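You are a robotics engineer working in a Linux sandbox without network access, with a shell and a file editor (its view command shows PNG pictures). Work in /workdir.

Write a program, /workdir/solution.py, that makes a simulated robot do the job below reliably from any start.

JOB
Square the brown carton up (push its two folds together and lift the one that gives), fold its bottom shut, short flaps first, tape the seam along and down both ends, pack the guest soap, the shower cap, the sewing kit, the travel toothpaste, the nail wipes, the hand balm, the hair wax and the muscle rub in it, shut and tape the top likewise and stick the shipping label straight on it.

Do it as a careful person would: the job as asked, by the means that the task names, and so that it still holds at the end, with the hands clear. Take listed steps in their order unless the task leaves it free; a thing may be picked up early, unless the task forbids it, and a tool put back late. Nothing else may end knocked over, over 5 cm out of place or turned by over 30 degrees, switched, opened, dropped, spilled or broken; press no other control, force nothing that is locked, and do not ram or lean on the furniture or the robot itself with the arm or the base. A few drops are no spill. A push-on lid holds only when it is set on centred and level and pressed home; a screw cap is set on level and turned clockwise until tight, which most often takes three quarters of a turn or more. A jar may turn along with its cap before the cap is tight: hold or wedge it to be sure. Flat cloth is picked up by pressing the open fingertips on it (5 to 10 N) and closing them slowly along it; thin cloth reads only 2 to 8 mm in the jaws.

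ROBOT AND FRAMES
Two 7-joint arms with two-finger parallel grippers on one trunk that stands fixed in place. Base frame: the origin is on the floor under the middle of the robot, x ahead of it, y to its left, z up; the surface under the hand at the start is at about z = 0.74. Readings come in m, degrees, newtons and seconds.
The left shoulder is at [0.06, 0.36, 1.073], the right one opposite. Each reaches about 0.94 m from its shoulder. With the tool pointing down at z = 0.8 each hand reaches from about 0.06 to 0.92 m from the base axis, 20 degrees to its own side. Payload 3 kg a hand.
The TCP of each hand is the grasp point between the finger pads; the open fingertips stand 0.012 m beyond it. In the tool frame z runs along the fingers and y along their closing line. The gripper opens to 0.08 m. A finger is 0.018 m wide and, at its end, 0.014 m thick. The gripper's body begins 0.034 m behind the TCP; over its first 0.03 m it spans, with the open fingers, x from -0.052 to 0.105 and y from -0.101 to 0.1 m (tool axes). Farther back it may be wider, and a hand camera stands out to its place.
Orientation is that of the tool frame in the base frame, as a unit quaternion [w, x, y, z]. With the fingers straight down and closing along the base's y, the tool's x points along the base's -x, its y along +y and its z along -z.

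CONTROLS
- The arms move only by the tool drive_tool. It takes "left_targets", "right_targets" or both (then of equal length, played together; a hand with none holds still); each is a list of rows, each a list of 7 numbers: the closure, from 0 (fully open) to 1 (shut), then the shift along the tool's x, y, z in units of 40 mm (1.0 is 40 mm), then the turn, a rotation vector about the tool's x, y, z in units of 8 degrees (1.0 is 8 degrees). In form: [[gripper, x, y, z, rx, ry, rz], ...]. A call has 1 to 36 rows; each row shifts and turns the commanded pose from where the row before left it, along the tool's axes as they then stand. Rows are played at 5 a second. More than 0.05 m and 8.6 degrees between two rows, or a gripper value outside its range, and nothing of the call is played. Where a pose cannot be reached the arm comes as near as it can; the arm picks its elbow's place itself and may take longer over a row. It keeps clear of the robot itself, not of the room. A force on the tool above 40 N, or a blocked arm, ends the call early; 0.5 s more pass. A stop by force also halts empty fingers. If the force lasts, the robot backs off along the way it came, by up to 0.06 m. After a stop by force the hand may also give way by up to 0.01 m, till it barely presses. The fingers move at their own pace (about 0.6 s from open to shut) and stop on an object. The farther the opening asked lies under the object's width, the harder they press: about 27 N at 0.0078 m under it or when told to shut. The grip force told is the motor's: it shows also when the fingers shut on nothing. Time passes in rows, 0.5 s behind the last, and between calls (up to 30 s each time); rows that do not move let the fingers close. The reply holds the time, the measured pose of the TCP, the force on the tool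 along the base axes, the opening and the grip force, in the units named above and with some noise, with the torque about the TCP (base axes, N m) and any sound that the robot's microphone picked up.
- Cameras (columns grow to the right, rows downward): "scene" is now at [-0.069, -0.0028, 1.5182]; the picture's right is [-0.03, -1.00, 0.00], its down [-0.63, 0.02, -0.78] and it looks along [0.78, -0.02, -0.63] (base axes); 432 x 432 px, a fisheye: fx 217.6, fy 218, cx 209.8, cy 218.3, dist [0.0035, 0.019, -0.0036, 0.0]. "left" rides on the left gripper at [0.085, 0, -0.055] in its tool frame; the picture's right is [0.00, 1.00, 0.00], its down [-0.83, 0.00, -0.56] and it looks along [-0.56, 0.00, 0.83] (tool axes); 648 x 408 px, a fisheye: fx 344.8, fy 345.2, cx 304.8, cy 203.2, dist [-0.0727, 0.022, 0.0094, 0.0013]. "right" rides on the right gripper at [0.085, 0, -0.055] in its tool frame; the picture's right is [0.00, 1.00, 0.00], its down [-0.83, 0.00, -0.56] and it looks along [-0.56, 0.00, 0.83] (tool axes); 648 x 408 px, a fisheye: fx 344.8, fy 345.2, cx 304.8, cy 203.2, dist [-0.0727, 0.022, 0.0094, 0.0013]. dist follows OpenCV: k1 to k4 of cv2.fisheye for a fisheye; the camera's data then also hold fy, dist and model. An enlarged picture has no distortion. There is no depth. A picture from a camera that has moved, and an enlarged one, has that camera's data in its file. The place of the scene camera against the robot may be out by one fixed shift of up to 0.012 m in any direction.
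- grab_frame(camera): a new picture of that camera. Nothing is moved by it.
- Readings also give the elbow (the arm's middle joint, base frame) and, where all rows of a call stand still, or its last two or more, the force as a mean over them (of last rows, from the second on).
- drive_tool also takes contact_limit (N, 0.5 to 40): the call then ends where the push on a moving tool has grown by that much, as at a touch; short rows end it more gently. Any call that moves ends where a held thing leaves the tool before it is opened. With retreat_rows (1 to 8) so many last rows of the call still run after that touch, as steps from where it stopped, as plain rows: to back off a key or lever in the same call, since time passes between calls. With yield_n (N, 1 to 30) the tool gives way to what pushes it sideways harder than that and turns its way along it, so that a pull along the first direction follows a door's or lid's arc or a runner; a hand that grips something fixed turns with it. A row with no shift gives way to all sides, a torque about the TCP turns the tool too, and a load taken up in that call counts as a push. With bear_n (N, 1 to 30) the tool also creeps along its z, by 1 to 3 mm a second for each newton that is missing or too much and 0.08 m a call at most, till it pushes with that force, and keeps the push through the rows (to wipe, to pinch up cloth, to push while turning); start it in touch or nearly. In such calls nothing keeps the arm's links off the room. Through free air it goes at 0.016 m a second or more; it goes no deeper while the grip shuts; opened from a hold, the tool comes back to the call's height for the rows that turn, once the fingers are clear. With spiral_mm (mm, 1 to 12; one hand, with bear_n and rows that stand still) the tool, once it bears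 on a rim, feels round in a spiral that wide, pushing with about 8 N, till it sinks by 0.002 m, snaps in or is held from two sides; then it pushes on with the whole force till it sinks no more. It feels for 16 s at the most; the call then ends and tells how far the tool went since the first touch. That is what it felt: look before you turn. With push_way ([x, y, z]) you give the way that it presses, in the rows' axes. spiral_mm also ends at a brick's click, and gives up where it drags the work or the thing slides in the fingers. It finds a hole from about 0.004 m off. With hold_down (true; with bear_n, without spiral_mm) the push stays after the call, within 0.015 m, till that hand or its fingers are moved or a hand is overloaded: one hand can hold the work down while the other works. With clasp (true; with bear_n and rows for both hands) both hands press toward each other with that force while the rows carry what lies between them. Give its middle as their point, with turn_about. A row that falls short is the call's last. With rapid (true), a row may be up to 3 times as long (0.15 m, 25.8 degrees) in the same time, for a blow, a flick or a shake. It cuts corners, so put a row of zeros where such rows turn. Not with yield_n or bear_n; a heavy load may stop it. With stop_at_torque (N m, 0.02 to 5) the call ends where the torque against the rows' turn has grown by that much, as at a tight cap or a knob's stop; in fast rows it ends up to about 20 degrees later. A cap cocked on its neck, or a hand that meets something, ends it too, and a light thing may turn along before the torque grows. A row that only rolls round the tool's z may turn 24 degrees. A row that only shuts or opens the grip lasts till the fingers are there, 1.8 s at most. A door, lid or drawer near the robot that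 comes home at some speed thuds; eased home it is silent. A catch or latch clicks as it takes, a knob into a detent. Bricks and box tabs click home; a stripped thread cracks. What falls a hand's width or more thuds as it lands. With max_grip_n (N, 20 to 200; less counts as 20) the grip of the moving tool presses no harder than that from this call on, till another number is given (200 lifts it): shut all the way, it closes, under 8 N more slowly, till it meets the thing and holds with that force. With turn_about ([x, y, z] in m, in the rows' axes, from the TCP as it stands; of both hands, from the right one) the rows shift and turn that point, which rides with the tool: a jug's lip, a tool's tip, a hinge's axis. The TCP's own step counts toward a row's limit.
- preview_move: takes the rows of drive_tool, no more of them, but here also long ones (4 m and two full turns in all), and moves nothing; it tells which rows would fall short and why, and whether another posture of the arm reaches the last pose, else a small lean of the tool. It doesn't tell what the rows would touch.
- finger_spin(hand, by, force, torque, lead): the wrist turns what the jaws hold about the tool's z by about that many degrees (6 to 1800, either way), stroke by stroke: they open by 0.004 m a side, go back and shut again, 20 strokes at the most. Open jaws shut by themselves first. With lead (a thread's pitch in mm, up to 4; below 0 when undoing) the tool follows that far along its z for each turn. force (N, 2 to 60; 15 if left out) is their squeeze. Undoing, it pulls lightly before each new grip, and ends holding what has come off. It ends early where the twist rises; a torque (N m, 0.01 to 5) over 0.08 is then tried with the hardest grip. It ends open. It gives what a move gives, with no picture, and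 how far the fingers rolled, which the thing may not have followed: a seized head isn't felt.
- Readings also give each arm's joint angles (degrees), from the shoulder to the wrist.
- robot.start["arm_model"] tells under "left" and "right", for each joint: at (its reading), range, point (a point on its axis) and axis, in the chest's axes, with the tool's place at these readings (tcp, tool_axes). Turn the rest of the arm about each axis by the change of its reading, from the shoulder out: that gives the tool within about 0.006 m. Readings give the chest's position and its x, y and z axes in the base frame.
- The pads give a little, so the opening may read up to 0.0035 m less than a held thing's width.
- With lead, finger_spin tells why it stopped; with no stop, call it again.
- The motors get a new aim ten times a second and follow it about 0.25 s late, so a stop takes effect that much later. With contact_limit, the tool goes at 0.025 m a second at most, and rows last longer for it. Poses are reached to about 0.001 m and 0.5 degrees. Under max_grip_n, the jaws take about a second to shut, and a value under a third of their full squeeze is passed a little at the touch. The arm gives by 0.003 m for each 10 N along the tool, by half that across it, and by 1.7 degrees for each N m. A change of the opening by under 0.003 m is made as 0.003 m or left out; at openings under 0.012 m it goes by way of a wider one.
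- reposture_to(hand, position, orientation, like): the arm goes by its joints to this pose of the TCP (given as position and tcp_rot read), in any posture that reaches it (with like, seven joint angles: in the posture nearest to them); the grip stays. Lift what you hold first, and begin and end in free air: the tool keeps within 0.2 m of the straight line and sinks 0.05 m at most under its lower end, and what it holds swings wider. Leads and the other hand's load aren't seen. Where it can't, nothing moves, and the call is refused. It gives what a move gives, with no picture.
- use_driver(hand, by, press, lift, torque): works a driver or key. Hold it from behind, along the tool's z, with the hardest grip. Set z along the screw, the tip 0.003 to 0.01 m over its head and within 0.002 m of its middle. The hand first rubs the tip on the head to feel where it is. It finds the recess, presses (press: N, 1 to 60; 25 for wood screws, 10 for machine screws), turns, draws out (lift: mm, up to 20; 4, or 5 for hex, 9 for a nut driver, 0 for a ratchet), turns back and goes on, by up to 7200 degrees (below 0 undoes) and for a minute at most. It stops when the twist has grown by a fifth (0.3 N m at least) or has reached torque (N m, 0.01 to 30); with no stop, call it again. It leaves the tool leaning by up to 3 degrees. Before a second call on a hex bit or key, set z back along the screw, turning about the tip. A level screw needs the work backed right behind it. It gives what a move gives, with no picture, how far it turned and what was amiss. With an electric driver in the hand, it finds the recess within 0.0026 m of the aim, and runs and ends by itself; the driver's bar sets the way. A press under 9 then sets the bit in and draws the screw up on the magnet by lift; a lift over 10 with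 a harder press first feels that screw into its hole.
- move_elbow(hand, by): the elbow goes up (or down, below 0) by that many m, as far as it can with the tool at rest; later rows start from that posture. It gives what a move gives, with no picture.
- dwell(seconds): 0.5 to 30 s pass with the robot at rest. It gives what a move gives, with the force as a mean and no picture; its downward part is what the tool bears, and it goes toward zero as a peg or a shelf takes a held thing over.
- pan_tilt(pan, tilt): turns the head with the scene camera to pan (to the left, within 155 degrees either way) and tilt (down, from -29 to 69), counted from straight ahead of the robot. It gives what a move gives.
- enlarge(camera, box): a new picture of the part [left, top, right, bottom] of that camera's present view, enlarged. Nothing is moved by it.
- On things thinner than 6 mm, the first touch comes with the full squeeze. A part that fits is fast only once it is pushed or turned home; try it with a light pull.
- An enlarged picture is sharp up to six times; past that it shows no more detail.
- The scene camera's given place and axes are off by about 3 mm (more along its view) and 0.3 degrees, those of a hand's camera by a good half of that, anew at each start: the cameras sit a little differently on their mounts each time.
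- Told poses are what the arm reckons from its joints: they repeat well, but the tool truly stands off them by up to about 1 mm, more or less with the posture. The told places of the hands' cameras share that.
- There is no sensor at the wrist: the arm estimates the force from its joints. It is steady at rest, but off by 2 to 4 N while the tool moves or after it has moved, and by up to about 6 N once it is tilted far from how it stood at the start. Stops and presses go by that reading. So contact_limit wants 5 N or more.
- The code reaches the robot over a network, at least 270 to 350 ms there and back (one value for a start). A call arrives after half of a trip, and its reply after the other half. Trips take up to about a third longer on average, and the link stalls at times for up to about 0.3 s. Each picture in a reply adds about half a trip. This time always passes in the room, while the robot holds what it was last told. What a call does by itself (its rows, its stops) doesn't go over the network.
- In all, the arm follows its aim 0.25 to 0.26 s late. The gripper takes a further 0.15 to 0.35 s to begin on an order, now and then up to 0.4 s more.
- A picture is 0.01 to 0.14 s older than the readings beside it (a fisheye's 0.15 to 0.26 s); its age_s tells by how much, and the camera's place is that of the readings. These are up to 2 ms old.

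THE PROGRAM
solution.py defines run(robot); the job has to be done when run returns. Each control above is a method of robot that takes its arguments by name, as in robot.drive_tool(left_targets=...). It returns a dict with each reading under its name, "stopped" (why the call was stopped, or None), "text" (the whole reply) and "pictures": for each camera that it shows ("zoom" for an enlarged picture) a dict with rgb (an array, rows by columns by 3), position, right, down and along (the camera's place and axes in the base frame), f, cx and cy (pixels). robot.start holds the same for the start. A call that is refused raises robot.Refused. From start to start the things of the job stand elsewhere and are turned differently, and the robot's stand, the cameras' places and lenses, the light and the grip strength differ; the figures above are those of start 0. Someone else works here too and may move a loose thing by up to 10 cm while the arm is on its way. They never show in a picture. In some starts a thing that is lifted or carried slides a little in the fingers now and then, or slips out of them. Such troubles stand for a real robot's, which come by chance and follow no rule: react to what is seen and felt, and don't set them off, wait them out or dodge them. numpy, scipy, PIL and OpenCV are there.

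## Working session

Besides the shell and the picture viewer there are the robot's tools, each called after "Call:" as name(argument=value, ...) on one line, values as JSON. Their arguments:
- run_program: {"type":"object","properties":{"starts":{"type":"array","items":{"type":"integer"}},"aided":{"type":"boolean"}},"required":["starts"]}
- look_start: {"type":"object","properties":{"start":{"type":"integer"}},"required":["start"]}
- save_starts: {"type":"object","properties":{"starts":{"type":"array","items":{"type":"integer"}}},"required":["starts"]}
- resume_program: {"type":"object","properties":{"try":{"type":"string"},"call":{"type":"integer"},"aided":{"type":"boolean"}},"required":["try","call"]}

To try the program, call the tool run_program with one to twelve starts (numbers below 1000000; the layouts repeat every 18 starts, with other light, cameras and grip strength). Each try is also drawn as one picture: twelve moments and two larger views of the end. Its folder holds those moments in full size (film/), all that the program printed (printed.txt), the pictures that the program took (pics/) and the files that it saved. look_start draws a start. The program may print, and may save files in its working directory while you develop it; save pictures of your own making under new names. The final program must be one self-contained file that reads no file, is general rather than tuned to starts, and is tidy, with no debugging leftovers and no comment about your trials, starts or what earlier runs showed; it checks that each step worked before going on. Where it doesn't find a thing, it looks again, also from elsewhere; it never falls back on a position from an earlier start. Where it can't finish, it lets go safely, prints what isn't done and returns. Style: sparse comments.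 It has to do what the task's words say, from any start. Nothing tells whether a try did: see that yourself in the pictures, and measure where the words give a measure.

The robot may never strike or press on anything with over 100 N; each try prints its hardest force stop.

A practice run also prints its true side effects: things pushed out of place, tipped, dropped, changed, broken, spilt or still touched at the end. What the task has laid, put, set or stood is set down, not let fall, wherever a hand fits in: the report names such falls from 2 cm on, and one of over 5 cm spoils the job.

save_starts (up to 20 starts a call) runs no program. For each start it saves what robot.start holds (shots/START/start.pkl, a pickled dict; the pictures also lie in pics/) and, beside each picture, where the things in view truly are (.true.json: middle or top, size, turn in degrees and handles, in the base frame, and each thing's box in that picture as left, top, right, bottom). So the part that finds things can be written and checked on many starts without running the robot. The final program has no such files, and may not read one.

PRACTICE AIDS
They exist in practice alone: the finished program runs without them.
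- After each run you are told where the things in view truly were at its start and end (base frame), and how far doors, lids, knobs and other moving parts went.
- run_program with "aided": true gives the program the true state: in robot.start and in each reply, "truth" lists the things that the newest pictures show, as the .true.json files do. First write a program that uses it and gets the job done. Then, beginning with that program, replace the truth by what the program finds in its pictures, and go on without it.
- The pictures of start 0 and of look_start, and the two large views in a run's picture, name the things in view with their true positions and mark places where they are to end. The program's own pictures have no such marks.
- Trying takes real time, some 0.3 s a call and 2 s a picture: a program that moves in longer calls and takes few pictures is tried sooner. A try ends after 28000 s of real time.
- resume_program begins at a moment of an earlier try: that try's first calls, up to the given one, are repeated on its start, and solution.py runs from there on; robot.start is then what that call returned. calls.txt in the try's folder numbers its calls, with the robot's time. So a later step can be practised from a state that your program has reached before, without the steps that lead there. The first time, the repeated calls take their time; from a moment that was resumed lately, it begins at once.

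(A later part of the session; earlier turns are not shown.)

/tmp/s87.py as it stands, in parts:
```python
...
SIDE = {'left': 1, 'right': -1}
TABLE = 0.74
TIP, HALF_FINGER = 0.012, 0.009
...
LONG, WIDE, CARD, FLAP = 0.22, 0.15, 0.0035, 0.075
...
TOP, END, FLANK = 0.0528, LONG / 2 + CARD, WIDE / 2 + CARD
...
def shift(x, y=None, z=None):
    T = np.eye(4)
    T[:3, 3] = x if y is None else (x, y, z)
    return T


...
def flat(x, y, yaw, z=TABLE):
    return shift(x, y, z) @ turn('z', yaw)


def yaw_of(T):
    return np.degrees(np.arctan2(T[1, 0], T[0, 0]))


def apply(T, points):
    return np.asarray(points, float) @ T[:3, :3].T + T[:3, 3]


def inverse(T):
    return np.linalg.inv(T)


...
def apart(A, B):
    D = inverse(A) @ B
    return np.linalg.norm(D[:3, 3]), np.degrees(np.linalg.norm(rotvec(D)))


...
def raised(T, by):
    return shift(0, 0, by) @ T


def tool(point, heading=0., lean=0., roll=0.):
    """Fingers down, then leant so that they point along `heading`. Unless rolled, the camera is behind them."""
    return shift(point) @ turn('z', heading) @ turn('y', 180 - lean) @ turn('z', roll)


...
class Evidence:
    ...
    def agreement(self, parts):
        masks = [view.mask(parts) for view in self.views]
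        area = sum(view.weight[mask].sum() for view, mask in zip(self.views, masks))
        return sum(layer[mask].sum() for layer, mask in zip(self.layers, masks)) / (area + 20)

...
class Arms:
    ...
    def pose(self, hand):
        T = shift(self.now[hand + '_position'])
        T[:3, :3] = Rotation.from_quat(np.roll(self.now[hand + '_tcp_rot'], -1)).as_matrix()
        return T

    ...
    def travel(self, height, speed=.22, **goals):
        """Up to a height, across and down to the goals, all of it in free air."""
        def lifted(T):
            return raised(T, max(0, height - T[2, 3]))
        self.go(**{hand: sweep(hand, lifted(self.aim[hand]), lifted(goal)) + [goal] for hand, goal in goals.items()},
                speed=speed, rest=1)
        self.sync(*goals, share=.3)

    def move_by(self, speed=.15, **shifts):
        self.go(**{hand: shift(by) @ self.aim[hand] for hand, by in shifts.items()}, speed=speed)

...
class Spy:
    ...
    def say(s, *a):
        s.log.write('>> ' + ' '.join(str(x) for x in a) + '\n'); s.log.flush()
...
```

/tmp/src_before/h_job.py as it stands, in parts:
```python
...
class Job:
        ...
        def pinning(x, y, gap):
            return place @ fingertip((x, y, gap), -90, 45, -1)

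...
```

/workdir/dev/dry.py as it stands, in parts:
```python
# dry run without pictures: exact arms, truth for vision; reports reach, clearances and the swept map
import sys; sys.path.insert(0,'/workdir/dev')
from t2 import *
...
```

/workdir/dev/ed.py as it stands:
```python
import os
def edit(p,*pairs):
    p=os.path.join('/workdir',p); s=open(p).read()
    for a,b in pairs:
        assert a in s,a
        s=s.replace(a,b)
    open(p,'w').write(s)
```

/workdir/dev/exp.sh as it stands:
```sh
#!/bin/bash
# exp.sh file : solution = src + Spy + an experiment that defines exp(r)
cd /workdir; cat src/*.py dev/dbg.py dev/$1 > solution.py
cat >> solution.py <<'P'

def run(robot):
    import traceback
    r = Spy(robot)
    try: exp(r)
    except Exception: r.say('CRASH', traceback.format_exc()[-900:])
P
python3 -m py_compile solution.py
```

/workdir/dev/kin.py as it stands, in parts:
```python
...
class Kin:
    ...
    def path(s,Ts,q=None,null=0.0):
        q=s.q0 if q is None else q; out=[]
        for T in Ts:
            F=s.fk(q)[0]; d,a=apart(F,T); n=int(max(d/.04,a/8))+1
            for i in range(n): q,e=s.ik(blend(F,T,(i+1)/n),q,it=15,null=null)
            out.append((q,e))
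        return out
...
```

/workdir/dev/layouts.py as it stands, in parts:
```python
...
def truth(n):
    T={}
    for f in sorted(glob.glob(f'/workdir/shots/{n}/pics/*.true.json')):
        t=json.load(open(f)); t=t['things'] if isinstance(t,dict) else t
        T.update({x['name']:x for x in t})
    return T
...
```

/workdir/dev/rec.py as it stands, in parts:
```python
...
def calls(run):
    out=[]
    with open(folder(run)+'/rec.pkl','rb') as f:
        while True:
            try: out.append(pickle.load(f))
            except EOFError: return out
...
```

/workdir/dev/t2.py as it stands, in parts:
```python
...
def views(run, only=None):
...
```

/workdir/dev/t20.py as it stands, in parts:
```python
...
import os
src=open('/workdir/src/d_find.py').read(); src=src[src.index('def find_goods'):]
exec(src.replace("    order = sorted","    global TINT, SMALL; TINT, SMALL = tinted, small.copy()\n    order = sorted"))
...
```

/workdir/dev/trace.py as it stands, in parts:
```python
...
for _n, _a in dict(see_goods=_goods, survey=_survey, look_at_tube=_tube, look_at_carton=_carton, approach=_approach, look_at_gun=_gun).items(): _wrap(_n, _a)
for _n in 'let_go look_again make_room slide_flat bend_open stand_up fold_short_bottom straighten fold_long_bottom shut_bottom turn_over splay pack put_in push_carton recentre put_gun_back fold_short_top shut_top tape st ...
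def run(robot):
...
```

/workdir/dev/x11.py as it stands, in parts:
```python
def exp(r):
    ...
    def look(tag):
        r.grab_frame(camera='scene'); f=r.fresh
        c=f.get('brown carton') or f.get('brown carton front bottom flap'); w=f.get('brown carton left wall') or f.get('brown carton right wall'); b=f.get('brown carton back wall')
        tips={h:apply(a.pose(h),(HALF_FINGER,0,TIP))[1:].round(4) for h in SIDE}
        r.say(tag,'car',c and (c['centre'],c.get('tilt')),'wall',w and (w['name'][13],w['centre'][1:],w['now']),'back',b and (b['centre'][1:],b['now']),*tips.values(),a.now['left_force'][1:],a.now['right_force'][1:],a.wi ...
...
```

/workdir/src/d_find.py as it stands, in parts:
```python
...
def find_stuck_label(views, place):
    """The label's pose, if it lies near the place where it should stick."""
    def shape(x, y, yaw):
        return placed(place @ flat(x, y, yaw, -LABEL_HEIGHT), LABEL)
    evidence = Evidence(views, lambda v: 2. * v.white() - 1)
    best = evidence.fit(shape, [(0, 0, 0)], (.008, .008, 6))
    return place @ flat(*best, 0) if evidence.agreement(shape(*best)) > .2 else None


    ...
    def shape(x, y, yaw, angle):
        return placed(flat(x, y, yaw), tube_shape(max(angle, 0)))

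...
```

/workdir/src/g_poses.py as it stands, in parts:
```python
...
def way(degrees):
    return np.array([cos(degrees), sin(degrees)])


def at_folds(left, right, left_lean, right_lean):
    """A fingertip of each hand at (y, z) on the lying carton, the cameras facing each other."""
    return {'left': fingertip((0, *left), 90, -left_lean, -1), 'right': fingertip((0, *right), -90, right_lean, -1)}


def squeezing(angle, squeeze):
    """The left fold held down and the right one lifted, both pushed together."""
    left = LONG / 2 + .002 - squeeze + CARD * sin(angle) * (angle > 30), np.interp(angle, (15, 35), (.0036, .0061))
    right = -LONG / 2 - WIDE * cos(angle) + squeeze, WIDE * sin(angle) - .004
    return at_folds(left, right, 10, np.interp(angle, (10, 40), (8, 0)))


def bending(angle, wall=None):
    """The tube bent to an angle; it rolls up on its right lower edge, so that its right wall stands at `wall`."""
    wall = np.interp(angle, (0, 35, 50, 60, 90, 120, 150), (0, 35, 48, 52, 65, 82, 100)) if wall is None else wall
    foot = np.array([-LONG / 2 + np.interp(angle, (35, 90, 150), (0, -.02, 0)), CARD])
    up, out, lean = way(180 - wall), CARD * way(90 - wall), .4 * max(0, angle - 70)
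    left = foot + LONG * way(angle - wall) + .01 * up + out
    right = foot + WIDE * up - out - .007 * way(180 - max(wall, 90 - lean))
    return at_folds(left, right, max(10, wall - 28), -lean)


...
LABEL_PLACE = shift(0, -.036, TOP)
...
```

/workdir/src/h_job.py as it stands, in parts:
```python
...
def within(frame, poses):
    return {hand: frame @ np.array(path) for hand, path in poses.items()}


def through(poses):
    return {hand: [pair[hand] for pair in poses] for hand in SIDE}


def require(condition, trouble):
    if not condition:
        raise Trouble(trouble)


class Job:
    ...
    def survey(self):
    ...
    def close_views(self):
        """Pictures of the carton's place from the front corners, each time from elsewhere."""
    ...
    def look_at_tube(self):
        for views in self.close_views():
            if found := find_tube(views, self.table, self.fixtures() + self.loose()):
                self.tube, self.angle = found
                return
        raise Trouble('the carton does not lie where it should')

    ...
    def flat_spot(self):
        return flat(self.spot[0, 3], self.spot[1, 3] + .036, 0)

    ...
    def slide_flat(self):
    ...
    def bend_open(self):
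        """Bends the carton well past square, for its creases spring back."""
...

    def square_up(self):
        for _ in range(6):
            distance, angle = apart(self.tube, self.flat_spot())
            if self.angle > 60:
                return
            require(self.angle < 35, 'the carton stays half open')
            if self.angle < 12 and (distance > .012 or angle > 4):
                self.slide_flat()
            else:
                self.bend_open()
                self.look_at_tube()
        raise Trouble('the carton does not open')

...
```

View /tmp/a.png

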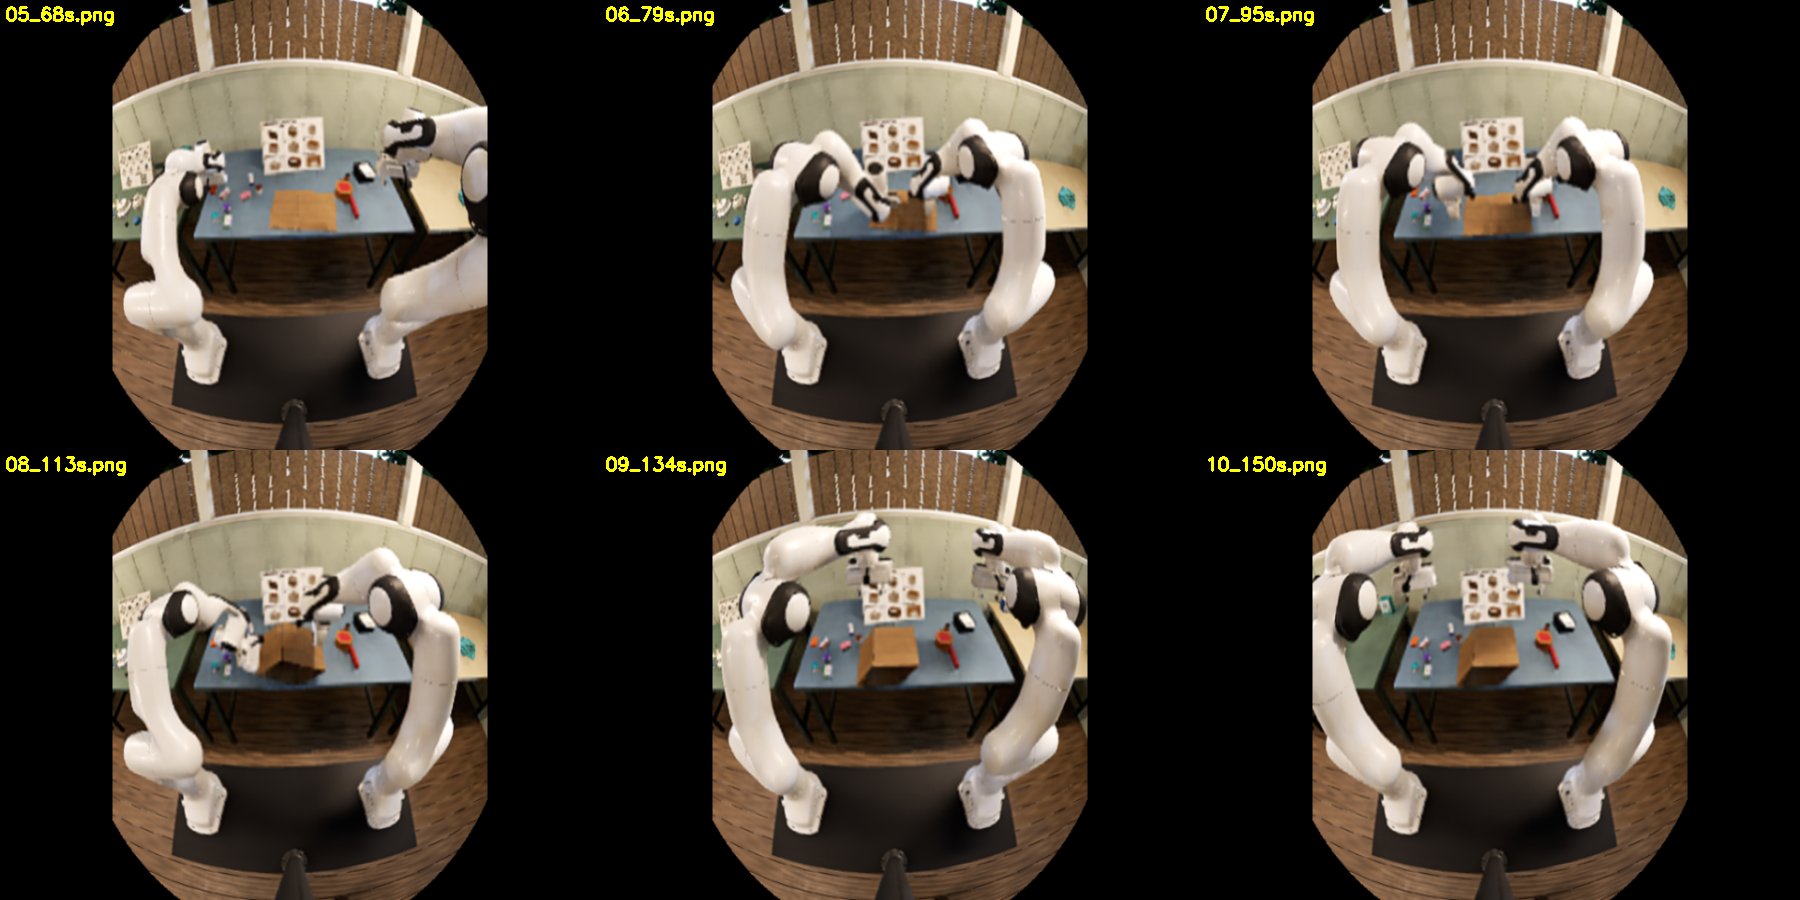

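```bash
cd /workdir; python3 - <<'P'
import sys; sys.path.insert(0,'/workdir/dev')
from ed import edit
edit('/workdir/src/d_find.py',('if evidence.agreement(shape(*best)) > .2 else None','if np.hypot(*best[:2]) < .05 and evidence.agreement(shape(*best)) > .2 else None'))
P
cat > dev/x15.py <<'P'
VARIANT=1
def exp(r):
    a=Arms(r); tube=flat(.6437,.0665,1.); A=51.4
    def look(tag,cam=False):
        r.grab_frame(camera='scene')
        if cam: r.grab_frame(camera='left')
        b=r.truth.get('brown carton'); l=r.truth.get('brown carton left wall'); k=r.truth.get('brown carton back wall')
        tips=[apply(inverse(tube)@a.pose(h),(-HALF_FINGER,0,TIP))[1:].round(4) for h in SIDE]
        r.say(tag,'bottom',apply(inverse(tube),b['centre'])[1:].round(3),b.get('tilt'),'lw',l and (apply(inverse(tube),l['centre'])[1:].round(3),l['now']),'tips',*tips,a.now['left_force'][1:],a.now['right_force'][1:])
    def go(ps,**k): a.go(**within(tube,through(ps)),**k)
    a.opening.update(left=.06,right=.06)
    a.travel(1,**within(raised(tube,.04),squeezing(A,-.012)))
    go([squeezing(A,-.012)],speed=.06); go([squeezing(A,0),squeezing(A+3,.004)],speed=.03,rest=1); look('hooked',1)
    for lo,hi in ((56,66),(66,78),(78,90),(90,105),(105,120),(120,137)):
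        go([bending(x) for x in np.linspace(lo,hi,4)],speed=.06,rest=1); look(hi,hi in(78,105,137))
    go([bending(130), bending(120), bending(110, 90), bending(100, 90), bending(90, 82)],speed=.06); look('back')
    a.move_by(left=(0,.03,.015),right=(0,-.03,.015)); a.move_by(left=(0,.04,.1),right=(0,-.04,.05)); look('end')
P
dev/exp.sh x15.py
```

```text
(no output)
```

Call:
resume_program(try="091_start130", call=57, aided=true)

```text
start 130: the program ran to its end; ended at 156 s after 25 calls; force stops 0; side effects: none; picture: runs/092_start130/film.png
truly, at the start (base frame, m): brown carton middle [0.678, -0.005, 0.742], turned -96.0 degrees; guest soap middle [0.598, 0.349, 0.753], turned 179.0 degrees; brown carton inside top [0.634, -0.001, 0.818], turned -96.0 degrees; shower cap middle [0.771, 0.268, 0.752], turned 121.0 degrees; sewing kit middle [0.685, 0.265, 0.751], turned -14.0 degrees; travel toothpaste middle [0.907, 0.254, 0.753], turned -163.0 degrees; nail wipes middle [0.796, 0.408, 0.755], turned -31.0 degrees; hand balm middle [0.681, 0.367, 0.758], turned -87.0 degrees; hair wax middle [0.638, 0.168, 0.758], turned 169.0 degrees; muscle rub middle [0.581, 0.252, 0.758], turned 140.0 degrees; shipping label middle [0.903, -0.519, 0.815], turned -80.0 degrees; brown carton back bottom flap middle [0.574, -0.145, 0.751], turned to 0.0 degrees (shut 90.0, open 0.0); brown carton back wall middle [0.662, -0.154, 0.751], turned to 178.0 degrees (shut 90.0, open 0.0); brown carton back top flap middle [0.75, -0.164, 0.751], turned to 0.0 degrees (shut 90.0, open 0.0); brown carton front bottom flap middle [0.59, 0.004, 0.742], turned to 0.0 degrees (shut 90.0, open 0.0); brown carton left bottom flap middle [0.598, 0.039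, 0.748], turned to 0.0 degrees (shut 90.0, open 0.0)
truly, at the end (base frame, m): brown carton middle [0.642, 0.067, 0.742], turned -89.0 degrees; guest soap middle [0.598, 0.349, 0.753], turned 179.0 degrees; brown carton inside top [0.598, 0.066, 0.818], turned -89.0 degrees; shower cap middle [0.771, 0.268, 0.752], turned 121.0 degrees; travel toothpaste middle [0.907, 0.254, 0.753], turned -163.0 degrees; hand balm middle [0.681, 0.367, 0.758], turned -87.0 degrees; hair wax middle [0.814, 0.188, 0.758], turned -174.0 degrees; muscle rub middle [0.626, 0.426, 0.758], turned 146.0 degrees; shipping label middle [0.903, -0.519, 0.815], turned -80.0 degrees; brown carton left wall middle [0.641, 0.133, 0.804], turned to 52.4 degrees (shut 90.0, open 0.0); brown carton left top flap middle [0.726, 0.134, 0.804], turned to 0.0 degrees (shut 90.0, open 0.0); brown carton left bottom flap middle [0.556, 0.131, 0.804], turned to 0.0 degrees (shut 90.0, open 0.0); brown carton back wall middle [0.644, -0.024, 0.864], turned to 127.6 degrees (shut 90.0, open 0.0); brown carton right wall middle [0.645, -0.09, 0.802], turned to 52.4 degrees (shut 90.0, open 0.0); brown carton back top flap middle [0.733, -0.023, 0.864], turned to 0.0 degrees (shut 90.0, open 0.0); brown carton back bottom flap middle [0.555, -0.026, 0.864], turned to 0.0 degrees (shut 90.0, open 0.0)
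truly, parts that move: brown carton back bottom flap turns from 90 (shut) to 0 (open) degrees: 0 at the start, 0 to 0 on the way, 0 at the end; brown carton back wall turns from 90 (shut) to 0 (open) degrees: 178 at the start, 56.3 to 178 on the way, 127.6 at the end; brown carton back top flap turns from 90 (shut) to 0 (open) degrees: 0 at the start, 0 to 0 on the way, 0 at the end; brown carton front bottom flap turns from 90 (shut) to 0 (open) degrees: 0 at the start, 0 to 0.1 on the way, 0.1 at the end; brown carton left bottom flap turns from 90 (shut) to 0 (open) degrees: 0 at the start, 0 to 0 on the way, 0 at the end; brown carton front top flap turns from 90 (shut) to 0 (open) degrees: 0 at the start, 0 to 0.2 on the way, 0.2 at the end; brown carton left wall turns from 90 (shut) to 0 (open) degrees: 2 at the start, 2 to 123.7 on the way, 52.4 at the end; brown carton left top flap turns from 90 (shut) to 0 (open) degrees: 0 at the start, 0 to 0 on the way, 0 at the end
```

```bash
cd /workdir; grep -h '>>\|!!' runs/092*/log.txt | sed 's/array//g' | cut -c1-200
```

```text
>> hooked bottom [-0.002  0.002] 0 lw (([0.066, 0.065]), 53.5) tips [0.1373 0.0041] [-0.2206  0.1197] [20.1, 2.3] [-19.7, 2.7]
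>> 66 bottom [0.001 0.002] 0 lw (([0.067, 0.064]), 52.4) tips [0.1075 0.0499] [-0.2287  0.1173] [-0.3, -0.5] [-0.3, -0.6]
>> 78 bottom [0.001 0.002] 0 lw (([0.067, 0.064]), 52.4) tips [0.0969 0.0736] [-0.2224  0.1239] [-2.0, -0.2] [-1.3, -0.6]
>> 90 bottom [0.001 0.002] 0 lw (([0.067, 0.064]), 52.4) tips [0.0824 0.0963] [-0.2138  0.1293] [0.3, -0.9] [0.9, -0.9]
>> 105 bottom [0.001 0.002] 0 lw (([0.067, 0.064]), 52.4) tips [0.0755 0.1169] [-0.1869  0.1362] [0.7, -0.6] [-1.1, -0.7]
>> 120 bottom [0.001 0.002] 0 lw (([0.067, 0.064]), 52.4) tips [0.0659 0.1354] [-0.1599  0.1391] [-0.5, -1.2] [0.8, 1.6]
>> 137 bottom [0.001 0.002] 0 lw (([0.067, 0.064]), 52.4) tips [0.0542 0.1524] [-0.1279  0.1391] [-1.2, -1.8] [-1.3, 0.3]
>> back bottom [0.001 0.002] 0 lw (([0.067, 0.064]), 52.4) tips [0.1009 0.0295] [-0.1715  0.1424] [-1.3, -0.2] [1.2, -0.9]
>> end bottom [0.001 0.002] 0 lw (([0.067, 0.064]), 52.4) tips [0.171  0.1451] [-0.2416  0.2075] [-0.2, -0.9] [-0.8, -1.0]
```

```bash
cd /workdir; python3 - <<'P'
import sys; sys.path.insert(0,'/workdir/dev')
from ed import edit
edit('/workdir/src/g_poses.py',
('def bending(angle, wall=None):','def bending(angle, wall=None, along=.01, gap=0.):'),
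('''    left = foot + LONG * way(angle - wall) + .01 * up + out
    right = foot + WIDE * up - out - .007 * way(180 - max(wall, 90 - lean))
    return at_folds(left, right, max(10, wall - 28), -lean)
''','''    left = foot + LONG * way(angle - wall) + along * up + out + (gap, 0)
    right = foot + WIDE * up - out - .007 * way(180 - max(wall, 90 - lean)) - (gap, 0)
    return at_folds(left, right, max(10, wall - 28), -lean)


def bending_on(angle, gap=0.):
    """The half open tube, which stays down on the table until it is square."""
    return bending(angle, np.interp(angle, (0, 88, 137), (0, 88, 92)), .045, gap)
'''))
s=open('dev/x15.py').read()
s=s[:s.index('    a.travel(1,')].replace('(-HALF_FINGER,0,TIP)','(HALF_FINGER,0,TIP)')+'''    a.travel(1,**within(raised(tube,.04),bending_on(A,.016)))
    go([bending_on(A,.016),bending_on(A)],speed=.06); look('start')
    for lo,hi in ((56,70),(70,88),(88,105),(105,120),(120,137)):
        go([bending_on(x) for x in np.linspace(lo,hi,5)],speed=.06,rest=1); look(hi)
    go([bending_on(x) for x in np.linspace(130,70,11)],speed=.06); look('back')
    a.move_by(left=(0,.03,.015),right=(0,-.03,.015)); a.move_by(left=(0,.04,.1),right=(0,-.04,.05)); look('end')
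'''
open('dev/x15.py','w').write(s)
P
dev/exp.sh x15.py
```

```text
(no output)
```

Call:
resume_program(try="091_start130", call=57, aided=true)

```text
start 130: the program ran to its end; ended at 151 s after 18 calls; force stops 0; side effects: none; picture: runs/093_start130/film.png
truly, at the start (base frame, m): brown carton middle [0.678, -0.005, 0.742], turned -96.0 degrees; guest soap middle [0.598, 0.349, 0.753], turned 179.0 degrees; brown carton inside top [0.634, -0.001, 0.818], turned -96.0 degrees; shower cap middle [0.771, 0.268, 0.752], turned 121.0 degrees; sewing kit middle [0.685, 0.265, 0.751], turned -14.0 degrees; travel toothpaste middle [0.907, 0.254, 0.753], turned -163.0 degrees; nail wipes middle [0.796, 0.408, 0.755], turned -31.0 degrees; hand balm middle [0.681, 0.367, 0.758], turned -87.0 degrees; hair wax middle [0.638, 0.168, 0.758], turned 169.0 degrees; muscle rub middle [0.581, 0.252, 0.758], turned 140.0 degrees; shipping label middle [0.903, -0.519, 0.815], turned -80.0 degrees; brown carton back bottom flap middle [0.574, -0.145, 0.751], turned to 0.0 degrees (shut 90.0, open 0.0); brown carton back wall middle [0.662, -0.154, 0.751], turned to 178.0 degrees (shut 90.0, open 0.0); brown carton back top flap middle [0.75, -0.164, 0.751], turned to 0.0 degrees (shut 90.0, open 0.0); brown carton front bottom flap middle [0.59, 0.004, 0.742], turned to 0.0 degrees (shut 90.0, open 0.0); brown carton left bottom flap middle [0.598, 0.039, 0.748], turned to 0.0 degrees (shut 90.0, open 0.0)
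truly, at the end (base frame, m): brown carton middle [0.645, 0.005, 0.742], turned -89.0 degrees; guest soap middle [0.598, 0.349, 0.753], turned 179.0 degrees; brown carton inside top [0.6, 0.004, 0.818], turned -89.0 degrees; shower cap middle [0.771, 0.268, 0.752], turned 121.0 degrees; sewing kit middle [0.824, 0.489, 0.751], turned 1.0 degrees; travel toothpaste middle [0.907, 0.254, 0.753], turned -163.0 degrees; nail wipes middle [0.796, 0.408, 0.755], turned -31.0 degrees; hand balm middle [0.681, 0.367, 0.758], turned -87.0 degrees; hair wax middle [0.814, 0.188, 0.758], turned -174.0 degrees; muscle rub middle [0.626, 0.426, 0.758], turned 146.0 degrees; shipping label middle [0.903, -0.519, 0.815], turned -80.0 degrees; brown carton right wall middle [0.646, -0.115, 0.818], turned to 83.7 degrees (shut 90.0, open 0.0); brown carton left wall middle [0.643, 0.109, 0.818], turned to 83.7 degrees (shut 90.0, open 0.0); brown carton left top flap middle [0.728, 0.11, 0.818], turned to 0.0 degrees (shut 90.0, open 0.0); brown carton right bottom flap middle [0.561, -0.116, 0.818], turned to 0.0 degrees (shut 90.0, open 0.0); brown carton right top flap middle [0.731, -0.114, 0.818], turned to -0.0 degrees (shut 90.0, open 0.0)
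truly, parts that move: brown carton back bottom flap turns from 90 (shut) to 0 (open) degrees: 0 at the start, 0 to 0 on the way, 0 at the end; brown carton back wall turns from 90 (shut) to 0 (open) degrees: 178 at the start, 45 to 178 on the way, 45.1 at the end; brown carton back top flap turns from 90 (shut) to 0 (open) degrees: 0 at the start, 0 to 0 on the way, 0 at the end; brown carton front bottom flap turns from 90 (shut) to 0 (open) degrees: 0 at the start, 0 to 0 on the way, 0 at the end; brown carton left bottom flap turns from 90 (shut) to 0 (open) degrees: 0 at the start, 0 to 0 on the way, 0 at the end; brown carton right bottom flap turns from 90 (shut) to 0 (open) degrees: 0 at the start, 0 to 0 on the way, 0 at the end; brown carton left wall turns from 90 (shut) to 0 (open) degrees: 51.4 at the start, 51 to 135 on the way, 83.7 at the end; brown carton left top flap turns from 90 (shut) to 0 (open) degrees: 0 at the start, 0 to 0 on the way, 0 at the end
```

```bash
cd /workdir; grep -h '>>\|!!' runs/093*/log.txt | sed 's/array//g' | cut -c1-200
```

```text
>> start bottom [-0.005  0.002] 0 lw (([0.059, 0.063]), 51.0) tips [0.0781 0.0412] [-0.2126  0.1117] [0.7, 1.5] [-1.9, -0.8]
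>> 70 bottom [-0.011  0.002] 0 lw (([0.074, 0.075]), 69.5) tips [0.0846 0.048 ] [-0.1769  0.1373] [1.3, -1.0] [-1.4, 1.6]
>> 88 bottom [-0.019  0.002] 0 lw (([0.09 , 0.079]), 87.6) tips [0.0918 0.0495] [-0.1381  0.1465] [-1.2, 0.7] [-0.7, -0.6]
>> 105 bottom [-0.029  0.002] 0 lw (([0.089, 0.078]), 94.5) tips [0.0913 0.108 ] [-0.1314  0.1472] [1.0, -0.4] [-4.8, 0.4]
>> 120 bottom [-0.053  0.036] 18 lw (([0.073, 0.144]), 123.3) tips [0.0762 0.157 ] [-0.1229  0.1472] [2.4, -1.7] [-2.5, 0.9]
>> 137 bottom [-0.028  0.082] 47 lw (([0.045, 0.239]), 134.9) tips [0.0463 0.204 ] [-0.1129  0.1467] [0.8, 0.1] [-2.9, -0.1]
>> back bottom [-0.062  0.002] 0 lw (([0.05 , 0.079]), 89.0) tips [0.0844 0.0477] [-0.1773  0.1366] [-0.8, -0.9] [-0.7, 0.6]
>> end bottom [-0.062  0.002] 0 lw (([0.043, 0.078]), 83.7) tips [0.1553 0.1618] [-0.2472  0.2013] [-1.4, -1.9] [-1.3, -0.5]
```

```bash
cd /workdir; python3 - <<'P'
import sys; sys.path.insert(0,'/workdir/dev')
from ed import edit
edit('/workdir/src/h_job.py',
('''    def square_up(self):
        for _ in range(6):
            distance, angle = apart(self.tube, self.flat_spot())
            if self.angle > 60:
                return
            require(self.angle < 35, 'the carton stays half open')
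            if self.angle < 12 and (distance > .012 or angle > 4):
                self.slide_flat()
            else:
                self.bend_open()
                self.look_at_tube()
''','''    def bend_on(self):
        """Bends a carton further that has sprung back to half open."""
        def bend(angles):
            return within(self.tube, through([bending_on(angle) for angle in angles]))
        arms, clear = self.arms, bending_on(self.angle, .016)
        arms.opening.update(left=.06, right=.06)
        arms.travel(1, **within(raised(self.tube, .04), clear))
        try:
            arms.go(**within(self.tube, clear), speed=.06)
            arms.go(**bend(np.linspace(self.angle, 137, 22)), speed=.05, rest=2)
            arms.go(**bend(np.linspace(130, 70, 11)), speed=.06)
        finally:
            arms.move_by(left=(0, .03, .015), right=(0, -.03, .015))

    def square_up(self):
        for _ in range(6):
            distance, angle = apart(self.tube, self.flat_spot())
            if self.angle > 68:
                return
            if self.angle < 12 and (distance > .012 or angle > 4):
                self.slide_flat()
            else:
                (self.bend_open if self.angle < 35 else self.bend_on)()
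                self.look_at_tube()
'''))
P
sed -i "s/slide_flat bend_open/slide_flat bend_open bend_on lay_label/" dev/trace.py
cd dev; python3 - <<'P'
from t2 import *
for run,ns,c in (('091:128',(343,344),(.6427,.0097,.9)),('091:127',None,(.643,-.003,1)),('091:129',None,(.644,.005,0)),('090:115',None,(.6405,0,1)),('090:124',None,(.6395,.001,1)),('090:116',(484,485),(.6522,-.0135,0)),('087:53',(415,416),(.642,.017,1)),('087:54',None,(.645,.002,0))):
    C=calls(run); ns=ns or [n for n,c_ in enumerate(C) if c_[0]=='grab_frame'][-2:]
    ns=ns if run!='090:116' else (485,486)
    V=views(run,ns); P=flat(*c,TABLE+TOP)@LABEL_PLACE; L=find_stuck_label(V,P)
    print(run,len(V),None if L is None else ((inverse(P)@L)[:3,3].round(4),round(yaw_of(L),1)))
P
cd ..; cat > dev/x16.py <<'P'
def exp(r):
    j=Job(r); a=j.arms; j.height=TOP
    j.survey()
    for x,yaw,dy in ((.645,0,0),(.67,-7,-.015)):
        j.spot=flat(x,dy,yaw); j.carton=carton=flat(x,dy,yaw,TABLE+TOP); label=carton@LABEL_PLACE
        pin=lambda gap: carton@LABEL_PLACE@pinning(.042,.027,gap,43)
        a.opening['left']=.052
        a.travel(.98,left=tool((.55,.35,1)),right=tool((.6,-.3,1.02),150)); a.travel(0,left=shift(0,.1,0)@pin(.05)); a.go(pin(-.006)); a.go(pin(.012),speed=.03); a.go([pin(.04),shift(0,.1,0)@pin(.1)])
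        next(j.close_views()); a.opening['left']=.052
        a.travel(.95,left=label@pinning(.038,-.005,.025,20))
        for x in (.038,0,-.038): a.go(label@pinning(x,-.005,-.004,20)); r.say(a.now['left_position'],a.now['left_joint angles'])
        a.move_by(left=(0,.1,.1)); next(j.close_views()); r.say('ok',a.now['right_joint angles'])
P
dev/exp.sh x16.py
```

```text
091:128 2 None
091:127 2 None
091:129 2 None
090:115 2 (array([-0.001, -0.001,  0.   ]), np.float64(1.6))
090:124 2 (array([ 0.0075, -0.005 ,  0.    ]), np.float64(0.8))
090:116 2 (array([-0.0088, -0.0118,  0.    ]), np.float64(5.4))
087:53 2 (array([-0.0263, -0.009 ,  0.    ]), np.float64(-6.9))
087:54 2 (array([0.003, 0.002, 0.   ]), np.float64(1.1))
```

Call:
run_program(starts=[130], aided=true)

```text
start 130: the program ran to its end; ended at 90 s after 40 calls; force stops 0; side effects: none; picture: runs/094_start130/film.png
truly, at the start (base frame, m): brown carton middle [0.678, -0.005, 0.742], turned -96.0 degrees; guest soap middle [0.598, 0.349, 0.753], turned 179.0 degrees; brown carton inside top [0.634, -0.001, 0.818], turned -96.0 degrees; shower cap middle [0.771, 0.268, 0.752], turned 121.0 degrees; sewing kit middle [0.685, 0.265, 0.751], turned -14.0 degrees; travel toothpaste middle [0.907, 0.254, 0.753], turned -163.0 degrees; nail wipes middle [0.796, 0.408, 0.755], turned -31.0 degrees; hand balm middle [0.681, 0.367, 0.758], turned -87.0 degrees; hair wax middle [0.638, 0.168, 0.758], turned 169.0 degrees; muscle rub middle [0.581, 0.252, 0.758], turned 140.0 degrees; shipping label middle [0.903, -0.519, 0.815], turned -80.0 degrees; brown carton back bottom flap middle [0.574, -0.145, 0.751], turned to 0.0 degrees (shut 90.0, open 0.0); brown carton back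 wall middle [0.662, -0.154, 0.751], turned to 178.0 degrees (shut 90.0, open 0.0); brown carton back top flap middle [0.75, -0.164, 0.751], turned to 0.0 degrees (shut 90.0, open 0.0); brown carton front bottom flap middle [0.59, 0.004, 0.742], turned to 0.0 degrees (shut 90.0, open 0.0); brown carton left bottom flap middle [0.598, 0.039, 0.748], turned to 0.0 degrees (shut 90.0, open 0.0)
truly, at the end (base frame, m): guest soap middle [0.598, 0.349, 0.753], turned 179.0 degrees; brown carton inside top [0.634, -0.001, 0.818], turned -96.0 degrees; shower cap middle [0.771, 0.268, 0.752], turned 121.0 degrees; sewing kit middle [0.685, 0.265, 0.751], turned -14.0 degrees; travel toothpaste middle [0.907, 0.254, 0.753], turned -163.0 degrees; nail wipes middle [0.796, 0.408, 0.755], turned -31.0 degrees; hand balm middle [0.681, 0.367, 0.758], turned -87.0 degrees; hair wax middle [0.638, 0.168, 0.758], turned 169.0 degrees; muscle rub middle [0.581, 0.252, 0.758], turned 140.0 degrees; shipping label middle [0.903, -0.519, 0.815], turned -80.0 degrees; brown carton back bottom flap middle [0.574, -0.145, 0.751], turned to 0.0 degrees (shut 90.0, open 0.0); brown carton back wall middle [0.662, -0.154, 0.751], turned to 178.0 degrees (shut 90.0, open 0.0); brown carton left bottom flap middle [0.598, 0.039, 0.748], turned to 0.0 degrees (shut 90.0, open 0.0); brown carton front bottom flap middle [0.59, 0.004, 0.742], turned to 0.0 degrees (shut 90.0, open 0.0); brown carton back top flap middle [0.75, -0.164, 0.751], turned to 0.0 degrees (shut 90.0, open 0.0); red tape gun middle [0.741, -0.344, 0.769], turned 4.0 degrees
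truly, parts that move: brown carton back bottom flap turns from 90 (shut) to 0 (open) degrees: 0 at the start, 0 to 0 on the way, 0 at the end; brown carton back wall turns from 90 (shut) to 0 (open) degrees: 178 at the start, 178 to 178 on the way, 178 at the end; brown carton back top flap turns from 90 (shut) to 0 (open) degrees: 0 at the start, 0 to 0 on the way, 0 at the end; brown carton front bottom flap turns from 90 (shut) to 0 (open) degrees: 0 at the start, 0 to 0 on the way, 0 at the end; brown carton left bottom flap turns from 90 (shut) to 0 (open) degrees: 0 at the start, 0 to 0 on the way, 0 at the end; brown carton front top flap turns from 90 (shut) to 0 (open) degrees: 0 at the start, 0 to 0 on the way, 0 at the end; brown carton left wall turns from 90 (shut) to 0 (open) degrees: 2 at the start, 2 to 2 on the way, 2 at the end; brown carton left top flap turns from 90 (shut) to 0 (open) degrees: 0 at the start, 0 to 0 on the way, 0 at the end
```

```bash
cd /workdir; grep -h -A3 '>>\|!!' runs/094*/log.txt | grep -v '^#\|^    [lr] p\|^--' | cut -c1-200
```

```text
>> [0.7149, -0.0456, 0.858] [11.8, 51.5, 23.2, 80.9, -1.5, 38.5, -64.6]
>> [0.6772, -0.0453, 0.8578] [10.8, 46.1, 24.2, 91.7, -0.9, 33.0, -63.5]
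>> [0.639, -0.0454, 0.8578] [10.2, 41.3, 25.5, 101.0, -0.2, 28.3, -62.4]
>> ok [13.4, -10.8, 3.7, 134.1, 0.7, 56.7, 16.3]
>> [0.7332, -0.0686, 0.8572] [17.0, 57.8, 19.5, 67.3, 1.8, 46.9, -72.4]
>> [0.6956, -0.0637, 0.8574] [15.3, 50.4, 20.7, 81.5, 2.7, 40.0, -72.0]
>> [0.6575, -0.0593, 0.8575] [14.2, 44.5, 22.0, 92.8, 3.6, 34.3, -71.5]
>> ok [12.8, -7.5, 1.8, 130.3, 0.2, 57.1, 14.4]
```

```bash
cd /workdir; cat dev/build.sh; ls; ls src; wc -l src/*; ls runs 2>/dev/null | tail -5
```

```text
#!/bin/bash
# build.sh [final | stop_after_method|- [run call]]
cd /workdir
if [ "$1" = final ]; then cat src/*.py > solution.py; else
cat src/*.py dev/dbg.py dev/trace.py > solution.py
if [ -n "$1" ] && [ "$1" != - ]; then sed -i "s/^STOP_AFTER = None/STOP_AFTER = '$1'/" solution.py; fi
if [ -n "$2" ]; then sed -i "s/^REPLAY = None/REPLAY = ('$2', $3)/" solution.py; fi; fi
python3 -m py_compile solution.py
__pycache__
dev
pics
runs
shots
solution.py
src
start0
a_base.py
b_shapes.py
c_see.py
d_find.py
e_arms.py
f_plan.py
g_poses.py
h_job.py
z_run.py
  133 src/a_base.py
   47 src/b_shapes.py
  180 src/c_see.py
  151 src/d_find.py
  120 src/e_arms.py
   97 src/f_plan.py
  123 src/g_poses.py
  767 src/h_job.py
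   26 src/z_run.py
 1644 total
091_start129
091_start130
092_start130
093_start130
094_start130
```

```bash
cd /workdir; dev/build.sh final; wc solution.py; nproc
```

```text
 1644  9469 80014 solution.py
2
```

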